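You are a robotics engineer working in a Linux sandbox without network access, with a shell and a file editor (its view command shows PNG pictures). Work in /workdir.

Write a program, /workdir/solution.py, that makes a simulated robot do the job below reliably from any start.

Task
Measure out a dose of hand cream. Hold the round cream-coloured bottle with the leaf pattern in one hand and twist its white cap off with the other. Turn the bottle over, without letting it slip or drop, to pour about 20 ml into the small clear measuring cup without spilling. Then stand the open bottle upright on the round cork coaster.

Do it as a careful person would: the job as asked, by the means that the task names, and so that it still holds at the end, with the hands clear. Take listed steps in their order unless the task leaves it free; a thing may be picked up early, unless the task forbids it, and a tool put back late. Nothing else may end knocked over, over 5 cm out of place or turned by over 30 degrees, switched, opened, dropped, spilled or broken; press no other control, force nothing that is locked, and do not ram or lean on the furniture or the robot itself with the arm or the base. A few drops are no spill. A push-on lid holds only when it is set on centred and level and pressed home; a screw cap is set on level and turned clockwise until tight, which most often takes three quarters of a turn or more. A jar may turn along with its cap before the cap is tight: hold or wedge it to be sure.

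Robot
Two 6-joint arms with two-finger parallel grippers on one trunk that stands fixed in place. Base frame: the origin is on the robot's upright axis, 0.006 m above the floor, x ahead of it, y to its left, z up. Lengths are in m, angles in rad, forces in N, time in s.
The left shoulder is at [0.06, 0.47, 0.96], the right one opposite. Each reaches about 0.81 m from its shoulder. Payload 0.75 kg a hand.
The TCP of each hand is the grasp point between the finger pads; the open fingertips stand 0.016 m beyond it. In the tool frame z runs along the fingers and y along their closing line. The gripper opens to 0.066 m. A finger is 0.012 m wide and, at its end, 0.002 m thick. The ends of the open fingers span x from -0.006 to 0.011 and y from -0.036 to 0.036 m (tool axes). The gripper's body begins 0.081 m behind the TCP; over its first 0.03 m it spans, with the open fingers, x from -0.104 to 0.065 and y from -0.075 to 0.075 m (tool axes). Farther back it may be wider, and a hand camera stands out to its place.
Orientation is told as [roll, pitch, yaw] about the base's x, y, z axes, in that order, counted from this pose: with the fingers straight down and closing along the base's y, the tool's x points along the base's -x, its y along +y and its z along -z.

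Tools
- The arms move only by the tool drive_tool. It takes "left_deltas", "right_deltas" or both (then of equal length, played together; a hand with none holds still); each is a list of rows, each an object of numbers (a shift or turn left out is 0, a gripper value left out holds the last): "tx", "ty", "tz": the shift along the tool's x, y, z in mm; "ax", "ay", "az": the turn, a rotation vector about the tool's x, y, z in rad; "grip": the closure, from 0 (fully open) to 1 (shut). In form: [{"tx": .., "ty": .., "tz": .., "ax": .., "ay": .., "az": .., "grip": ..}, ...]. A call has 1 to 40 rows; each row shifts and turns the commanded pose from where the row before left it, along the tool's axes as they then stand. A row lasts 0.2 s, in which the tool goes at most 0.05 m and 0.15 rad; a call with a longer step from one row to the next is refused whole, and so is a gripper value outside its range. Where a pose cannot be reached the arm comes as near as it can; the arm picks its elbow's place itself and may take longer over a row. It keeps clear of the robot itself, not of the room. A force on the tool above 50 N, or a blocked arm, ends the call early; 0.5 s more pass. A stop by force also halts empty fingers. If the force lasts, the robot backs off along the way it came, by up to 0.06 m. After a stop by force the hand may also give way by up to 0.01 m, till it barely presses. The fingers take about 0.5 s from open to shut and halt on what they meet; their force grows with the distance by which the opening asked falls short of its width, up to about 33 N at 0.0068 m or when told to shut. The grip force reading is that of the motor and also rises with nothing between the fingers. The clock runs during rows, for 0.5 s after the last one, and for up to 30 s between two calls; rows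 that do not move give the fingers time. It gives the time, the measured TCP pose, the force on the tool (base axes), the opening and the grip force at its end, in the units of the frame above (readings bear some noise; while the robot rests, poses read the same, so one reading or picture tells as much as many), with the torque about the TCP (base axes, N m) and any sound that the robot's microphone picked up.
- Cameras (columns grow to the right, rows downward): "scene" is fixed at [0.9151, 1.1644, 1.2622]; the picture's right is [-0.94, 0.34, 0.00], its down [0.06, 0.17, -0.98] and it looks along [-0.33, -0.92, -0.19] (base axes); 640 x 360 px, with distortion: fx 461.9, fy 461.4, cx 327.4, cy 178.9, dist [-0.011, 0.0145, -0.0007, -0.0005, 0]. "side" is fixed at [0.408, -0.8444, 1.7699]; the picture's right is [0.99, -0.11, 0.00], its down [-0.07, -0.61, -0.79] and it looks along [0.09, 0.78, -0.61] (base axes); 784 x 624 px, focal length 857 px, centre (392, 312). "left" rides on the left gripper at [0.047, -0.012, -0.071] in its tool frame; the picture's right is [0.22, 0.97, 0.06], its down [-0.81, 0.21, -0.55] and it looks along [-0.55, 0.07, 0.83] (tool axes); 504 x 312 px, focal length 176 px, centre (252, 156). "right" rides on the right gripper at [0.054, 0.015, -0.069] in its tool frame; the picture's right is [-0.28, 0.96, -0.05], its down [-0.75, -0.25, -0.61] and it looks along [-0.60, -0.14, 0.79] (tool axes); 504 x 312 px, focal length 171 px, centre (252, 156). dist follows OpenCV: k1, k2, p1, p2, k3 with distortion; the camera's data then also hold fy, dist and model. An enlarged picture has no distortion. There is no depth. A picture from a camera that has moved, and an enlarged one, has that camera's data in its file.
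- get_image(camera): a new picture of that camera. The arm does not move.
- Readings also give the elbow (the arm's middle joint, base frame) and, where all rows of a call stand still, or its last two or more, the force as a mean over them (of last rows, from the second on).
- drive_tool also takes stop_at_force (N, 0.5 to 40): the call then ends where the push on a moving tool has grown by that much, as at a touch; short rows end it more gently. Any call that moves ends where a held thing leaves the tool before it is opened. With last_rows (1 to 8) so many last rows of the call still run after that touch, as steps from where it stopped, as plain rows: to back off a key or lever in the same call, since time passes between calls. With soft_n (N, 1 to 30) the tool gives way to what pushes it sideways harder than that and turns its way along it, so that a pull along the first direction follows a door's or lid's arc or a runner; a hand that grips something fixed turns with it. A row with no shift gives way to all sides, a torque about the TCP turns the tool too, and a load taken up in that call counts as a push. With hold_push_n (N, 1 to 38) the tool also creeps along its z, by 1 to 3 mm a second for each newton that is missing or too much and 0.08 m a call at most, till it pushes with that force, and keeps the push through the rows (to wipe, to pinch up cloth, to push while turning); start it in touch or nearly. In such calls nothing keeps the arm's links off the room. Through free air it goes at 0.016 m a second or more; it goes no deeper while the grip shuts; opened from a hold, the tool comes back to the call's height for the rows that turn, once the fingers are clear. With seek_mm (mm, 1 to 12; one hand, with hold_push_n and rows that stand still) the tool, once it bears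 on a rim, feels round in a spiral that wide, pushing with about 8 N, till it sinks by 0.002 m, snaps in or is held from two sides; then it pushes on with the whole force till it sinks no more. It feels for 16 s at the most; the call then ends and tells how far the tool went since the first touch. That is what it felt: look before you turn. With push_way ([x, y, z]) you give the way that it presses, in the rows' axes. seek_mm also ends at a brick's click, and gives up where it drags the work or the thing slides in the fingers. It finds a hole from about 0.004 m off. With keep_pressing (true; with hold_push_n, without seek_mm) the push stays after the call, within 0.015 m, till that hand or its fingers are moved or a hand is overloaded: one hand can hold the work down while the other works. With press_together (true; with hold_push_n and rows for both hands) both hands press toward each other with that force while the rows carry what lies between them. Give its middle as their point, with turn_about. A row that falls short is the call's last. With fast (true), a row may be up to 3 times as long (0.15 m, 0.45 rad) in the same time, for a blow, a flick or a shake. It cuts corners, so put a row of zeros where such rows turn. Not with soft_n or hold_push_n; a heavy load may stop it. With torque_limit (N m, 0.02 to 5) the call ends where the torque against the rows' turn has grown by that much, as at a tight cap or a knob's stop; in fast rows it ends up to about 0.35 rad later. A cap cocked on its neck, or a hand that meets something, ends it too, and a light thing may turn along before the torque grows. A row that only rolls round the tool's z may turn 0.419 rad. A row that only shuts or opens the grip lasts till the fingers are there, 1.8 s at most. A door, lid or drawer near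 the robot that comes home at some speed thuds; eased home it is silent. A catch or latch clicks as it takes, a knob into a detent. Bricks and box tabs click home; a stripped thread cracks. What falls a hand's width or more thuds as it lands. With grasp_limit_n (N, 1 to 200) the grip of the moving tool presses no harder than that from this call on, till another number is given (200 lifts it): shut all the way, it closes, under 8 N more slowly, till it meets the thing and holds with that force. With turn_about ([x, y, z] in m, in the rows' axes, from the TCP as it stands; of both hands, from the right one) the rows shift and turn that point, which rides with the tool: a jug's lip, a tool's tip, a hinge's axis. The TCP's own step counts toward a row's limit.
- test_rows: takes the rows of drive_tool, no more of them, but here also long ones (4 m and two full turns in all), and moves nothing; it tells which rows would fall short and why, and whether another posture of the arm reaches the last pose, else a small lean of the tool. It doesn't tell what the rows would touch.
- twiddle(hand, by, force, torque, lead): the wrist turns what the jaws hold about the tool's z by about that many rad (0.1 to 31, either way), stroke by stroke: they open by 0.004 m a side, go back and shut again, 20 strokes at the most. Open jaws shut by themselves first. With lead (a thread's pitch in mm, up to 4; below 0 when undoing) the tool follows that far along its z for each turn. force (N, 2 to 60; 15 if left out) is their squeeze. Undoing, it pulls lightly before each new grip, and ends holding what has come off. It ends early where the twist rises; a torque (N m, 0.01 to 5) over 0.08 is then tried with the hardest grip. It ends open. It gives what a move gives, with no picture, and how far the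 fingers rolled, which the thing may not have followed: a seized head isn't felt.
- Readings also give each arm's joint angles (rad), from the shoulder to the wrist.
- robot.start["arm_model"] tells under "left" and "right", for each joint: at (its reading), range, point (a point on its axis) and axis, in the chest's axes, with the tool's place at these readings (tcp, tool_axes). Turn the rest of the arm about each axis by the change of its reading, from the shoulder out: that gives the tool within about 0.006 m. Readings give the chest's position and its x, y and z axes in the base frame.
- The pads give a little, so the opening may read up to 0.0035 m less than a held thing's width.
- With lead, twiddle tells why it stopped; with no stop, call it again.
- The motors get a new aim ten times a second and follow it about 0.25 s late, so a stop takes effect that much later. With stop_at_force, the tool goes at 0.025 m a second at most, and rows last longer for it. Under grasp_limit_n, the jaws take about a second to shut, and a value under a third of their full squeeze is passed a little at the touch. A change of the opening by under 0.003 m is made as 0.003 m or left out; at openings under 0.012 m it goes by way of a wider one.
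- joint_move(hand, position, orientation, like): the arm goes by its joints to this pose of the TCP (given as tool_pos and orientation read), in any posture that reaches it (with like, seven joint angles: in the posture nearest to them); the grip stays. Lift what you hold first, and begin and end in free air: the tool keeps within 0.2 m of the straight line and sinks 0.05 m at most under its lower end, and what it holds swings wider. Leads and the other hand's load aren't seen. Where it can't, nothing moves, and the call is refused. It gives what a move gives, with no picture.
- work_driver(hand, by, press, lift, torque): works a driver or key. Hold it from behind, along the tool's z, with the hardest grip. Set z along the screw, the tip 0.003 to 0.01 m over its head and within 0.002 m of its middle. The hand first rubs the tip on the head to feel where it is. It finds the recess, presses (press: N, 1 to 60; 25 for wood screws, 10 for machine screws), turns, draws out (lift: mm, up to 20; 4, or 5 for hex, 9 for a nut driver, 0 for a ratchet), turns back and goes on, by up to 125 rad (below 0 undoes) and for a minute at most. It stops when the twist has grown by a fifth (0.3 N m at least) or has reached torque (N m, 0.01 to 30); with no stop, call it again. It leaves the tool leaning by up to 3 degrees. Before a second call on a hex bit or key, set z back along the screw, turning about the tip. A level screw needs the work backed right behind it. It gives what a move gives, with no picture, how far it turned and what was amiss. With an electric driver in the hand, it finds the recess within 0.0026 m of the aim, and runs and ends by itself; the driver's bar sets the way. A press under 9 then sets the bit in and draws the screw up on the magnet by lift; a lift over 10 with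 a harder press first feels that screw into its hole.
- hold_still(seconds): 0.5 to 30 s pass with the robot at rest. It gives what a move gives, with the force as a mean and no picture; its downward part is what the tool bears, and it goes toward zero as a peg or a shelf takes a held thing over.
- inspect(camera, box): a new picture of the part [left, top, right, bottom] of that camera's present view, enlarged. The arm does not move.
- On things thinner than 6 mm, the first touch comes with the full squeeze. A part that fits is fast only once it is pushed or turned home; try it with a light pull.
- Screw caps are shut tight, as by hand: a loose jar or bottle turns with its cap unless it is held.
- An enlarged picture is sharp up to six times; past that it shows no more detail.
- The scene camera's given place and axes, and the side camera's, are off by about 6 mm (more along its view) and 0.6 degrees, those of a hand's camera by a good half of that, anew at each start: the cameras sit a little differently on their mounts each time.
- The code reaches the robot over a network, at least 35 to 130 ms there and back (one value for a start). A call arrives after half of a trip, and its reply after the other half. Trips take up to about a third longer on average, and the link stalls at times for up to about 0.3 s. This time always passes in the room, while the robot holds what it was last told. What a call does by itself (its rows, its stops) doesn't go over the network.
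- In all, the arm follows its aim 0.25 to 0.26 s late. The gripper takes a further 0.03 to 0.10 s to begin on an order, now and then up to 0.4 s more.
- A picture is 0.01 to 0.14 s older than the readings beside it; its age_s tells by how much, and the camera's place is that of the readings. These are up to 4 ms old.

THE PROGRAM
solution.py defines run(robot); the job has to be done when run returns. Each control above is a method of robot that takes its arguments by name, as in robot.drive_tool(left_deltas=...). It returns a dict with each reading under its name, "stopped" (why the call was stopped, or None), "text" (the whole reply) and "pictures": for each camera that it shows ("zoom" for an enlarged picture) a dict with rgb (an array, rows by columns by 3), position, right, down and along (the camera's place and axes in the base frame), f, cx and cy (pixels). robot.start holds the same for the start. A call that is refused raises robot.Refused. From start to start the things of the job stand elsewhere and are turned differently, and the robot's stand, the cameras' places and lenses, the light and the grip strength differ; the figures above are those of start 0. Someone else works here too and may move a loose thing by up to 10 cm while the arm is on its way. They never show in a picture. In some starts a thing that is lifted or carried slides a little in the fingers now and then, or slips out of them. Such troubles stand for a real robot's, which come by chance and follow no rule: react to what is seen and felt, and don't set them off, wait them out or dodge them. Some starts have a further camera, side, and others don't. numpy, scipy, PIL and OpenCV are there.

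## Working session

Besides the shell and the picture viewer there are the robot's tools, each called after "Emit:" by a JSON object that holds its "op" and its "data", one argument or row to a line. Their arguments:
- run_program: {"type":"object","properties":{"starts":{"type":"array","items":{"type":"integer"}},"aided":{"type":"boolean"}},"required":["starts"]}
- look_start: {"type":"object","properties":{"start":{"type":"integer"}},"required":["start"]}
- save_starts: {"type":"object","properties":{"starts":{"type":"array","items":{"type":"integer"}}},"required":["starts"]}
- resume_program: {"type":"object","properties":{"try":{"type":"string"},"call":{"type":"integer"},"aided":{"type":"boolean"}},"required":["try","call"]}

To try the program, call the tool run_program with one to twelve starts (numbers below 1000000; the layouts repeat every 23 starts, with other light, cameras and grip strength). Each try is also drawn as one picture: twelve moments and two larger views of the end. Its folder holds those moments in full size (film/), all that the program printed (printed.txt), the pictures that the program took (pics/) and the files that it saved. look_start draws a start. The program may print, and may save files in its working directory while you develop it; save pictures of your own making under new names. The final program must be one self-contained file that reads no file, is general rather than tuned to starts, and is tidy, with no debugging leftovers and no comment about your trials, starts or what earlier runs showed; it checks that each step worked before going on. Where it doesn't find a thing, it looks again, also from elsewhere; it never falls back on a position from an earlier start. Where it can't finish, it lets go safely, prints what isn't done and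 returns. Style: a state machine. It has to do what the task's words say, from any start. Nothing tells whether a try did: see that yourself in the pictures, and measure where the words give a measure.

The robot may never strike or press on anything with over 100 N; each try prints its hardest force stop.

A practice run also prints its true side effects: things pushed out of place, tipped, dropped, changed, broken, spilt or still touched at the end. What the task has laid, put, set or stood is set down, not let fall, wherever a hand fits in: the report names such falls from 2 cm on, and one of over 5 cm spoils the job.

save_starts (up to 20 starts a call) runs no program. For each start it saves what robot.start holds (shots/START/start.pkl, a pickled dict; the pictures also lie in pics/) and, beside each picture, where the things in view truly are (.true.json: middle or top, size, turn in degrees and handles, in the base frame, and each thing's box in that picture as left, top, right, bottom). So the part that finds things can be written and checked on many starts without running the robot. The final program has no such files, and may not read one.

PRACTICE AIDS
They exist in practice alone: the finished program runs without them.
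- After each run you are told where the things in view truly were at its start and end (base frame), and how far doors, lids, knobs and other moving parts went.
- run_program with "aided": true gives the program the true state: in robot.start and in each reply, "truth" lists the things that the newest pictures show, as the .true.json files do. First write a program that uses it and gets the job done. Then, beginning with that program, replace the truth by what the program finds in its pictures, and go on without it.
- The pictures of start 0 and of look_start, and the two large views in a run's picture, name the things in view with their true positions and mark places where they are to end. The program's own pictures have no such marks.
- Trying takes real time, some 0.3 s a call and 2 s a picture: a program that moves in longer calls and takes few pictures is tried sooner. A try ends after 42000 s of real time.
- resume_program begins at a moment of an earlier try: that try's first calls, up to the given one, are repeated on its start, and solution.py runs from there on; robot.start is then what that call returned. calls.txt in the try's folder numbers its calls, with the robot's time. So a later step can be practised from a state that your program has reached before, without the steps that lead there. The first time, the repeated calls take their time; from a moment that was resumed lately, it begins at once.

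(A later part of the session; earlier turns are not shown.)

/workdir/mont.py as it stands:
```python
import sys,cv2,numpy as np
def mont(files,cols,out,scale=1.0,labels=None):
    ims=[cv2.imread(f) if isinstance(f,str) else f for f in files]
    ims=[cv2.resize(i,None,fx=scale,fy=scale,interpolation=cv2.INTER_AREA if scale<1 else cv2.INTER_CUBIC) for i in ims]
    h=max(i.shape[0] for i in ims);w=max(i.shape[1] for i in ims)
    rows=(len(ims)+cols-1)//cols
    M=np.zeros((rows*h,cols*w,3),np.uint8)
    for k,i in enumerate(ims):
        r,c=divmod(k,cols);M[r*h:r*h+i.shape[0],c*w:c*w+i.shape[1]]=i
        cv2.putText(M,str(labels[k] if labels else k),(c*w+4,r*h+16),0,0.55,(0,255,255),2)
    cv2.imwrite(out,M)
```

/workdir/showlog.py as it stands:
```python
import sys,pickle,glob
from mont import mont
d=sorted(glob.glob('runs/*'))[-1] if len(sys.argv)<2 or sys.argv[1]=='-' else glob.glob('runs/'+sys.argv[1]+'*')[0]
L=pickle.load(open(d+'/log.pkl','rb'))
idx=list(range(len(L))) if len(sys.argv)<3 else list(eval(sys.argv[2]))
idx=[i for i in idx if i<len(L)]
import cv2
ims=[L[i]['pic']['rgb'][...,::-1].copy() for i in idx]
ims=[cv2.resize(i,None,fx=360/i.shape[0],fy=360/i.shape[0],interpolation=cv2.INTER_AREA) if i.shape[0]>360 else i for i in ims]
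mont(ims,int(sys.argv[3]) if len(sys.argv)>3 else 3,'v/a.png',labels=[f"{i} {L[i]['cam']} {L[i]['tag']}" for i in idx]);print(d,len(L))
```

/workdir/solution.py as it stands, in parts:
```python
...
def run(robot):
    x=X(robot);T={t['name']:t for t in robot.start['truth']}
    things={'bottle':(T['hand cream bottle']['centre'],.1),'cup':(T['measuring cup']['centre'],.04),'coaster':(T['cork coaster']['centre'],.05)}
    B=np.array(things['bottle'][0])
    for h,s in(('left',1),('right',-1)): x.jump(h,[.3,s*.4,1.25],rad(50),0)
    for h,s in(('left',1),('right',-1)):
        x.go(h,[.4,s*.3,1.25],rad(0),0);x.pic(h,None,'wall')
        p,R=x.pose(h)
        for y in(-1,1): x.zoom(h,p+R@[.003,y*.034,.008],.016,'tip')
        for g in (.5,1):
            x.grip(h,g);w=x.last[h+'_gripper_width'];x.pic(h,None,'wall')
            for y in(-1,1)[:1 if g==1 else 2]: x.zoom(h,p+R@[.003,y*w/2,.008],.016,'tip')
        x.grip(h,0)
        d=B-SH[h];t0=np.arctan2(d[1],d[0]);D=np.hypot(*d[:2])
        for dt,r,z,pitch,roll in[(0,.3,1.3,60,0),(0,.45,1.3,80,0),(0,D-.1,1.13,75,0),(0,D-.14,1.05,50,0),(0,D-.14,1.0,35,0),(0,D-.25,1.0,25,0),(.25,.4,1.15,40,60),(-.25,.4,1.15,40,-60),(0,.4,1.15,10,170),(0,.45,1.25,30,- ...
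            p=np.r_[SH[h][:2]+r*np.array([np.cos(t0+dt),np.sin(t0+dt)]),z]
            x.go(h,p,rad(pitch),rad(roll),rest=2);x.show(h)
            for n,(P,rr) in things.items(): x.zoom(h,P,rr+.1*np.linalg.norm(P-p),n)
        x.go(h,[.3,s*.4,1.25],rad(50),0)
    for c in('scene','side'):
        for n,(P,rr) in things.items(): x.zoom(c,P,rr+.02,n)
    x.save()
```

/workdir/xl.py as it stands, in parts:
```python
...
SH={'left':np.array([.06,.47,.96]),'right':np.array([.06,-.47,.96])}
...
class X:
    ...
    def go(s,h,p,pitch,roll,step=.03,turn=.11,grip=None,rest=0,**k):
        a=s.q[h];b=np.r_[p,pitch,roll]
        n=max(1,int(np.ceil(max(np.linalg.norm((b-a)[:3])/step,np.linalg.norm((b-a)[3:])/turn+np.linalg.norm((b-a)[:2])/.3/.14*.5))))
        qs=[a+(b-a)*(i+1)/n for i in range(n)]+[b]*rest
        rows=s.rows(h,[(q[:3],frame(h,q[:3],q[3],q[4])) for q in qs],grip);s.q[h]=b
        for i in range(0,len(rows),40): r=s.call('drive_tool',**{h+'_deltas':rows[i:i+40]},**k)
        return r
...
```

View /workdir/v/a.png

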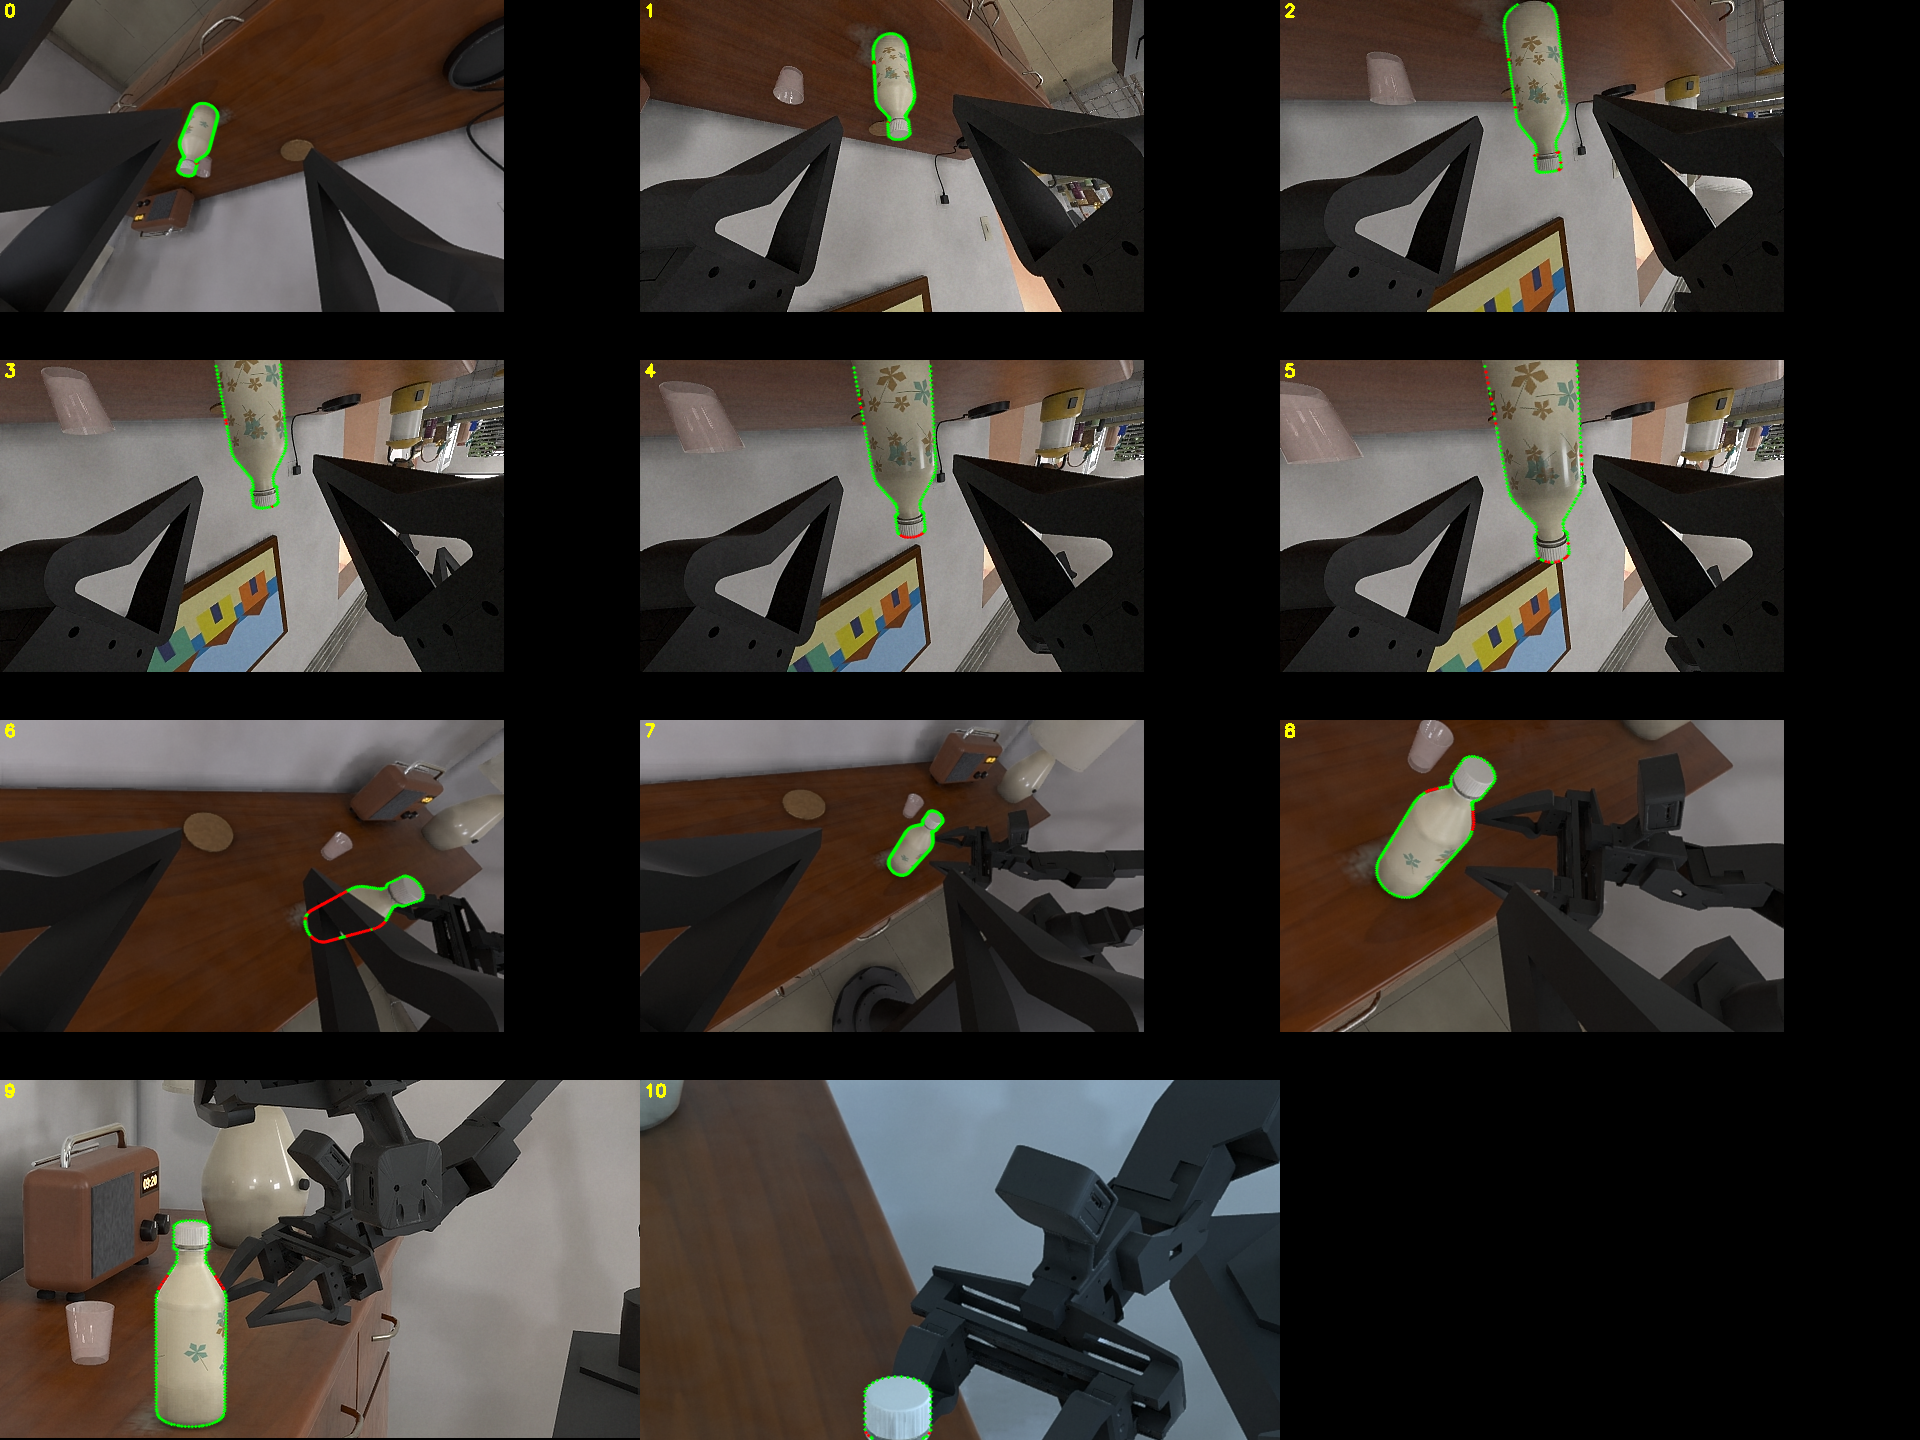

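```bash
cd /workdir; for d in runs/006*; do echo $d; ls -la $d; ls $d/pics | wc -l; ls $d/pics | tail -2; tail -5 $d/printed.txt | cut -c1-250; tail -3 $d/calls.txt; done; df -h . ; free -m
```

```text
runs/006_start1
total 24
drwxr-xr-x 4 agent agent 4096 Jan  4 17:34 .
drwxr-xr-x 8 agent agent 4096 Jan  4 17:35 ..
drwxr-xr-x 2 agent agent 4096 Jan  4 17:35 .link
drwxr-xr-x 2 agent agent 4096 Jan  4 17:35 pics
-rw-r--r-- 1 agent agent 1460 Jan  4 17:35 printed.txt
-rw-r--r-- 1 agent agent 1506 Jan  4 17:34 solution.py
72
050_zoom.json
050_zoom.png
 19.9 left [0.3636 0.0994 1.0475] err [-20.6  24.2  -2.5] [-0.1 -8.5  0.2] F [12.2, -12.2, 3.2] T [0.3, 0.32, -0.01] w 0.066 0.0 q [0.885, -0.059, 0.0, 1.911, -0.009, 0.445, 0.005]
 21.6 left [0.3669 0.0935 1.0145] err [-17.3  18.3  14.5] [  0.2 -10.4   0.3] F [-0.3, -3.1, 8.3] T [0.29, 0.3, 0.04] w 0.066 0.1 q [0.885, -0.023, 0.0, 2.171, -0.019, -0.148, 0.014]
 23.6 left [0.2994 0.1766 0.9845] err [-15.   16.4 -15.5] [ 0.1 -9.   0.2] F [7.2, -12.8, -3.9] T [0.33, 0.3, 0.06] w 0.066 0.0 q [0.887, -0.23, 0.0, 2.655, 0.003, -0.572, -0.005]
 25.8 left [0.3212 0.2211 1.0474] err [ -61.2  -12.2 -102.6] [ -6.8 -17.3 -28.6] F [3.2, 2.8, -8.1] T [-0.27, -0.12, -0.16] w 0.066 0.0 q [0.749, -0.515, 0.0, 2.517, -0.614, -0.038, 0.134]
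 27.5 left [0.304  0.205  1.0622] err [ 74.5  97.3 -87.8] [ -6.1 -24.   59.6] F [3.7, 0.5, -5.7] T [0.34, 0.07, 0.11] w 0.066 0.0 q [0.826, -0.543, 0.0, 2.496, -0.541, -0.007, 0.372]
runs/006_start12
total 24
drwxr-xr-x 4 agent agent 4096 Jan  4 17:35 .
drwxr-xr-x 8 agent agent 4096 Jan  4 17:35 ..
drwxr-xr-x 2 agent agent 4096 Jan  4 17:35 .link
drwxr-xr-x 2 agent agent 4096 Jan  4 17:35 pics
-rw-r--r-- 1 agent agent  366 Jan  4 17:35 printed.txt
-rw-r--r-- 1 agent agent 1506 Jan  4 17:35 solution.py
36
024_zoom.json
024_zoom.png
 13.7 left [0.2659 0.2519 1.2973] err [-0.1 -0.  -2.7] [-0.1  0.4 -0.1] F [-5.4, 7.9, -18.0] T [-0.23, -0.2, -0.04] w 0.0661 0.1 q [0.815, -0.251, 0.0, 1.066, -0.002, 1.812, 0.002]
 15.2 left [0.3158 0.2006 1.2956] err [-53.2  57.7  -4.4] [ -0.1 -10.3  -0.1] F [-7.2, 9.3, -17.7] T [-0.62, -0.56, -0.04] w 0.0661 0.0 q [0.812, 0.255, 0.0, 0.344, 0.0, 2.189, -0.002]
runs/006_start14
total 24
drwxr-xr-x 4 agent agent 4096 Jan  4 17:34 .
drwxr-xr-x 8 agent agent 4096 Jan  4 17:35 ..
drwxr-xr-x 2 agent agent 4096 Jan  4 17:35 .link
drwxr-xr-x 2 agent agent 4096 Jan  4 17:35 pics
-rw-r--r-- 1 agent agent 1645 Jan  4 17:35 printed.txt
-rw-r--r-- 1 agent agent 1506 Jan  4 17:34 solution.py
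78
056_zoom.json
056_zoom.png
 21.0 left [0.3328 0.1721 1.002 ] err [-16.5  17.    2. ] [  0.1 -10.5   0.2] F [-1.5, -0.6, 8.6] T [0.3, 0.3, 0.09] w 0.0657 0.1 q [0.829, -0.251, 0.0, 2.47, -0.005, -0.218, 0.002]
 22.8 left [0.2596 0.2511 0.9752] err [-15.3  15.  -24.8] [ 0.  -9.3 -0. ] F [9.8, -11.6, -5.3] T [0.19, 0.17, -0.01] w 0.0657 0.0 q [0.838, -0.531, 0.0, 2.923, 0.019, -0.546, -0.014]
 24.6 left [0.2965 0.2656 1.0316] err [ -98.6   14.1 -118.4] [ -6.8 -18.6 -33.2] F [5.7, 0.0, -10.6] T [-0.26, -0.16, -0.07] w 0.0657 0.0 q [0.702, -0.696, 0.0, 2.688, -0.405, -0.044, 0.01]
 30.3 left [0.1824 0.1421 1.1373] err [-66.9  24.5 -12.7] [ 29.  -10.4 -23.9] F [1.8, 11.6, -4.8] T [0.01, 0.16, -0.36] w 0.0657 0.1 q [1.407, -0.653, 0.0, 2.44, 1.457, -0.344, 0.075]
 39.0 left [0.2515 0.1962 1.0972] err [-79.1  20.8 -52.8] [  1.6  24.7 -30.8] F [-0.9, 1.7, 6.8] T [0.24, 0.3, -0.2] w 0.0657 0.1 q [1.372, -0.386, 0.0, 2.7, 0.815, -1.168, -2.998]
runs/006_start22
total 24
drwxr-xr-x 4 agent agent 4096 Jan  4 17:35 .
drwxr-xr-x 8 agent agent 4096 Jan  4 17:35 ..
drwxr-xr-x 2 agent agent 4096 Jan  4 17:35 .link
drwxr-xr-x 2 agent agent 4096 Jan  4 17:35 pics
-rw-r--r-- 1 agent agent  362 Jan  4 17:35 printed.txt
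-rw-r--r-- 1 agent agent 1506 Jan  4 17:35 solution.py
36
024_zoom.json
024_zoom.png
 14.2 left [0.2608 0.2462 1.2948] err [ 0.9 -0.1 -5.2] [ 0.1  0.7 -0.2] F [-5.7, 6.7, -20.2] T [-0.32, -0.16, 0.01] w 0.0661 0.1 q [0.838, -0.251, 0.0, 1.075, 0.003, 1.808, 0.0]
 15.6 left [0.3054 0.1925 1.2955] err [-54.5  58.   -4.5] [ -0.1 -10.2  -0.2] F [-8.9, 9.1, -17.4] T [-0.08, -0.16, 0.1] w 0.0661 0.2 q [0.848, 0.25, 0.0, 0.354, -0.003, 2.187, 0.007]
Filesystem      Size  Used Avail Use% Mounted on
/dev/vda        252G  1.7G   80G   3% /
               total        used        free      shared  buff/cache   available
Mem:            3984         288        3672          13         241        3695
Swap:              0           0           0tail: cannot open 'runs/006_start1/calls.txt' for reading: No such file or directory
tail: cannot open 'runs/006_start12/calls.txt' for reading: No such file or directory
tail: cannot open 'runs/006_start14/calls.txt' for reading: No such file or directory
tail: cannot open 'runs/006_start22/calls.txt' for reading: No such file or directory
```

```bash
cd /workdir; cat >> xl.py <<'E'
def ik(h,p,pitch):
    d=np.asarray(p)-SH[h];r=np.hypot(*d[:2])-.2*np.cos(pitch);z=d[2]+.2*np.sin(pitch);D=np.hypot(r,z)
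    if D>.6: return None
    bend=np.arccos((D*D-.306**2-.09)/(2*.306*.3));up=np.arctan2(r,z)-np.arctan2(.3*np.sin(bend),.306+.3*np.cos(bend))
    q=np.array([up-.196,bend+.196,np.pi/2+pitch-up-bend])
    return q if -1.78<q[0]<1.19 and q[1]<3.05 and -1.8<q[2]<2.16 else None
E
python3 - <<'E'
s=open('/workdir/solution.py').read()
s=s.replace("            x.go(h,p,rad(pitch)","            if ik(h,p,rad(pitch)) is None: continue\n            x.go(h,p,rad(pitch)").replace("(0,.45,1.3,80,0)","(0,.42,1.22,75,0)").replace("(0,.35,1.4,60,0)","(0,.35,1.35,50,0)")
open('/workdir/solution.py','w').write(s)
E
```

```text
(no output)
```

Emit:
{"op": "run_program", "data": {
  "starts": [1,12],
  "aided": true
}}

```text
start 1: the program ran to its end; ended at 125 s after 124 calls; force stops 0; side effects: none; picture: runs/007_start1/film.png
truly, at the start (base frame, m): hand cream bottle middle [0.473, -0.033, 0.962], turned -23.0 degrees; measuring cup middle [0.62, -0.16, 0.906], turned 147.0 degrees; cork coaster middle [0.703, 0.116, 0.88], turned 76.0 degrees; lid middle [0.473, -0.033, 1.041], turned -23.0 degrees
truly, at the end (base frame, m): hand cream bottle middle [0.473, -0.033, 0.962], turned -23.0 degrees; measuring cup middle [0.62, -0.16, 0.906], turned 147.0 degrees; cork coaster middle [0.703, 0.116, 0.88], turned 76.0 degrees; rechargeable lantern middle [0.443, 0.626, 0.993], turned -34.0 degrees
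truly, parts that move: lantern switch turns from -7 (shut) to 7 (open) degrees: -7 at the start, -7 to -7 on the way, -7 at the end; second sideboard drawer slides from 0 (shut) to 288 (open) mm: 0 at the start, 0 to 0 on the way, 0 at the end; third sideboard drawer slides from 0 (shut) to 288 (open) mm: 0 at the start, 0 to 0 on the way, 0 at the end
err [ 0.3  0.5 -8.1] [-0.2 -0.8  0.3] F [-6.5, 8.9, -13.1] T [-0.28, -0.22, -0.03] w 0.066 0.0 q [0.88, -0.234, 0.0, 1.539, 0.009, 0.801, 2.953]
 59.8 left [0.2835 0.199  1.3459] err [ 1.4 -0.5 -4.1] [0.2 0.8 0.1] F [-6.6, 6.3, -19.7] T [-0.24, -0.24, 0.14] w 0.066 0.1 q [0.878, -0.056, 0.0, 0.71, 0.007, 1.805, -0.005]
 72.3 right [ 0.2678 -0.2527  1.2966] err [ 1.7 -0.7 -3.4] [0.2 0.3 0.4] F [-5.1, -7.7, -17.9] T [0.27, -0.37, -0.07] w 0.066 0.0 q [0.808, -0.255, 0.0, 1.073, 0.0, 1.805, 0.0]
 74.5 right [ 0.3492 -0.1648  1.2159] err [ 0.7 -0.  -4.1] [0.  0.7 0.1] F [-14.6, -13.8, -20.2] T [0.39, -0.23, 0.03] w 0.066 0.1 q [0.812, 0.222, 0.0, 0.745, 0.0, 1.925, 0.0]
 76.6 right [ 0.4037 -0.1065  1.125 ] err [-0.6 -0.8 -5. ] [0.  1.1 0.1] F [-9.6, -9.4, -5.7] T [-0.24, 0.38, 0.04] w 0.066 0.0 q [0.813, 0.4, 0.0, 0.812, 0.0, 1.689, 0.0]
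 78.8 right [ 0.3785 -0.1334  1.034 ] err [  1.7   1.3 -16. ] [-0.1  2.6  0. ] F [10.9, 11.4, 3.9] T [-0.41, 0.28, -0.01] w 0.066 0.0 q [0.812, -0.031, 0.0, 1.833, 0.003, 0.688, -0.005]
 80.5 right [ 0.377  -0.1345  0.9903] err [ 0.2  0.2 -9.7] [-0.1  1.6 -0. ] F [7.4, 6.1, 3.2] T [-0.34, 0.38, -0.01] w 0.066 0.1 q [0.813, -0.054, 0.0, 2.161, 0.016, 0.105, -0.017]
 82.5 right [ 0.3016 -0.2144  0.9912] err [ 0.3  0.3 -8.8] [ 0.2  1.6 -0. ] F [10.5, 8.6, -0.6] T [-0.38, 0.32, 0.06] w 0.066 0.1 q [0.819, -0.422, 0.0, 2.625, 0.052, -0.168, -0.051]
 86.0 right [ 0.2546 -0.1226  1.1436] err [ 0.3 -2.2 -6.4] [ 0.8  0.3 -0.3] F [-3.8, -9.3, -8.8] T [0.37, -0.21, 0.01] w 0.066 0.1 q [1.059, -0.368, 0.0, 1.895, 0.0, 0.757, 1.038]
 91.6 right [ 0.3961 -0.2566  1.1444] err [-2.  -0.3 -5.6] [-0.8  0.3 -0.2] F [-5.8, -1.5, -2.8] T [-0.19, 0.11, -0.06] w 0.066 0.0 q [0.565, -0.368, 0.0, 1.894, -0.002, 0.759, -1.049]
 100.3 right [ 0.3367 -0.178   1.1407] err [ 2.   1.3 -9.3] [-0.1 -1.6 -0.3] F [7.1, 7.2, 4.2] T [-0.26, 0.43, 0.08] w 0.066 0.1 q [0.817, -0.475, 0.0, 2.293, 0.206, -0.047, 2.756]
 113.1 right [ 0.3686 -0.1433  1.2431] err [-0.5 -0.4 -6.9] [-0.3 -0.7  0.3] F [-5.6, -8.5, -12.3] T [0.38, -0.27, 0.06] w 0.066 0.0 q [0.817, -0.234, 0.0, 1.538, -0.009, 0.803, -2.955]
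 115.4 right [ 0.4729 -0.03    1.2415] err [-0.1  3.  -8.5] [-0.1 -1.1 -0.1] F [-17.5, -17.2, -19.6] T [0.24, -0.37, -0.05] w 0.066 0.1 q [0.817, 0.454, 0.0, 0.572, 0.0, 1.173, -2.969]
 122.8 right [ 0.308  -0.2072  1.3358] err [  7.6   8.4 -14.2] [ 0.1  2.  -0.2] F [1.0, 0.2, -9.4] T [0.27, -0.29, 0.03] w 0.066 0.0 q [0.817, -0.042, 0.0, 0.733, -0.003, 1.787, -0.002]

start 12: the program ran to its end; ended at 121 s after 114 calls; force stops 0; side effects: none; picture: runs/007_start12/film.png
truly, at the start (base frame, m): hand cream bottle middle [0.504, 0.0, 0.966], turned -103.0 degrees; measuring cup middle [0.627, -0.029, 0.91], turned 42.0 degrees; cork coaster middle [0.582, 0.266, 0.884], turned 153.0 degrees; lid middle [0.504, 0.0, 1.045], turned -103.0 degrees
truly, at the end (base frame, m): hand cream bottle middle [0.504, 0.0, 0.966], turned -103.0 degrees; measuring cup middle [0.627, -0.029, 0.91], turned 42.0 degrees; cork coaster middle [0.582, 0.266, 0.884], turned 153.0 degrees; lantern switch middle [0.469, 0.63, 0.917], turned to -7.0 degrees (shut -7.0, open 7.0); rechargeable lantern middle [0.497, 0.671, 0.997], turned -35.0 degrees
truly, parts that move: lantern switch turns from -7 (shut) to 7 (open) degrees: -7 at the start, -7 to -7 on the way, -7 at the end; second sideboard drawer slides from 0 (shut) to 288 (open) mm: 0 at the start, 0 to 0 on the way, 0 at the end
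.   3.  -5.7] [-0.7  0.3  0. ] F [-2.1, 4.4, -1.3] T [0.39, 0.04, 0.01] w 0.0661 0.1 q [1.058, -0.372, 0.0, 1.897, 0.005, 0.757, 1.038]
 39.9 left [0.337  0.1772 1.1414] err [ 2.3 -2.  -8.6] [-0.3 -1.2 -0.2] F [5.1, -7.4, 4.2] T [0.27, 0.28, 0.1] w 0.0661 0.0 q [0.806, -0.473, 0.0, 2.293, -0.248, -0.058, -2.719]
 52.6 left [0.3695 0.1438 1.2433] err [ 0.5  0.9 -6.7] [-0.2 -0.9  0.4] F [-6.2, 7.5, -9.3] T [-0.21, -0.15, -0.08] w 0.0661 0.0 q [0.81, -0.232, 0.0, 1.532, 0.007, 0.808, 2.951]
 59.7 left [0.3019 0.2166 1.3467] err [ 1.5  1.  -3.3] [-0.   0.7 -0. ] F [-5.8, 6.0, -17.0] T [-0.11, -0.16, 0.08] w 0.0661 0.1 q [0.805, -0.059, 0.0, 0.71, 0.005, 1.805, -0.005]
 72.4 right [ 0.2669 -0.2529  1.2963] err [ 0.9 -1.  -3.7] [ 0.1  0.5 -0.2] F [-5.2, -8.1, -21.6] T [0.31, -0.22, 0.1] w 0.0661 0.0 q [0.81, -0.255, 0.0, 1.073, 0.002, 1.808, -0.007]
 74.6 right [ 0.3498 -0.1651  1.2149] err [ 1.4 -0.4 -5.1] [0.  0.8 0. ] F [-15.4, -16.4, -22.8] T [0.35, -0.21, 0.04] w 0.0661 0.2 q [0.81, 0.22, 0.0, 0.756, 0.0, 1.92, -0.003]
 77.2 right [ 0.4076 -0.1018  1.0441] err [-0.3 -0.  -5.9] [ 0.1  0.7 -0.1] F [2.6, 5.2, 5.7] T [-0.35, 0.27, -0.05] w 0.0661 0.1 q [0.815, 0.086, 0.0, 1.67, -0.002, 0.7, 0.0]
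 79.1 right [ 0.4075 -0.1015  0.9882] err [ -0.4   0.3 -11.8] [-0.1  1.9 -0.2] F [8.8, 8.6, 2.6] T [-0.27, 0.36, -0.03] w 0.0661 0.0 q [0.813, 0.084, 0.0, 1.993, 0.017, 0.138, -0.021]
 81.1 right [ 0.3339 -0.1818  0.9902] err [ 1.6 -0.1 -9.8] [0.1 1.7 0.3] F [12.0, 9.0, -1.9] T [-0.39, 0.29, 0.03] w 0.0661 0.0 q [0.812, -0.251, 0.0, 2.487, -0.005, -0.199, 0.007]
 84.5 right [ 0.2545 -0.1222  1.1428] err [ 0.3 -1.9 -7.2] [ 0.7  0.3 -0. ] F [-5.3, -10.8, -10.9] T [0.25, -0.3, 0.02] w 0.0661 0.0 q [1.061, -0.368, 0.0, 1.899, 0.002, 0.752, 1.042]
 90.1 right [ 0.3943 -0.2568  1.1429] err [-3.8 -0.6 -7.1] [-0.9  0.5  0.1] F [-9.2, -3.8, -5.3] T [-0.14, 0.44, -0.04] w 0.0661 0.1 q [0.571, -0.374, 0.0, 1.901, -0.009, 0.761, -1.037]
 98.8 right [ 0.3378 -0.1767  1.1434] err [ 3.1  2.5 -6.6] [-0.3 -1.3 -0.1] F [7.9, 6.9, 6.8] T [-0.27, 0.38, 0.09] w 0.0661 0.1 q [0.819, -0.471, 0.0, 2.286, 0.265, -0.049, 2.702]
 111.6 right [ 0.3683 -0.1428  1.2429] err [-0.7  0.1 -7.1] [-0.2 -0.9 -0. ] F [-7.8, -8.9, -12.4] T [0.18, -0.11, 0.04] w 0.0661 0.0 q [0.815, -0.232, 0.0, 1.534, -0.002, 0.808, -2.965]
 118.6 right [ 0.2995 -0.2153  1.3458] err [-0.9  0.3 -4.2] [ 0.   0.7 -0.2] F [-9.2, -10.3, -27.5] T [0.3, -0.26, 0.05] w 0.0661 0.1 q [0.819, -0.066, 0.0, 0.724, -0.003, 1.798, -0.002]
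```

```bash
cd /workdir; ls runs; python3 showlog.py - "[i for i in range(len(L)) if L[i]['tag'] in('tip','wall')]" 4
```

```text
003_start0
005_start1
006_start1
006_start12
006_start14
006_start22
007_start1
007_start12
runs/007_start12 80
```

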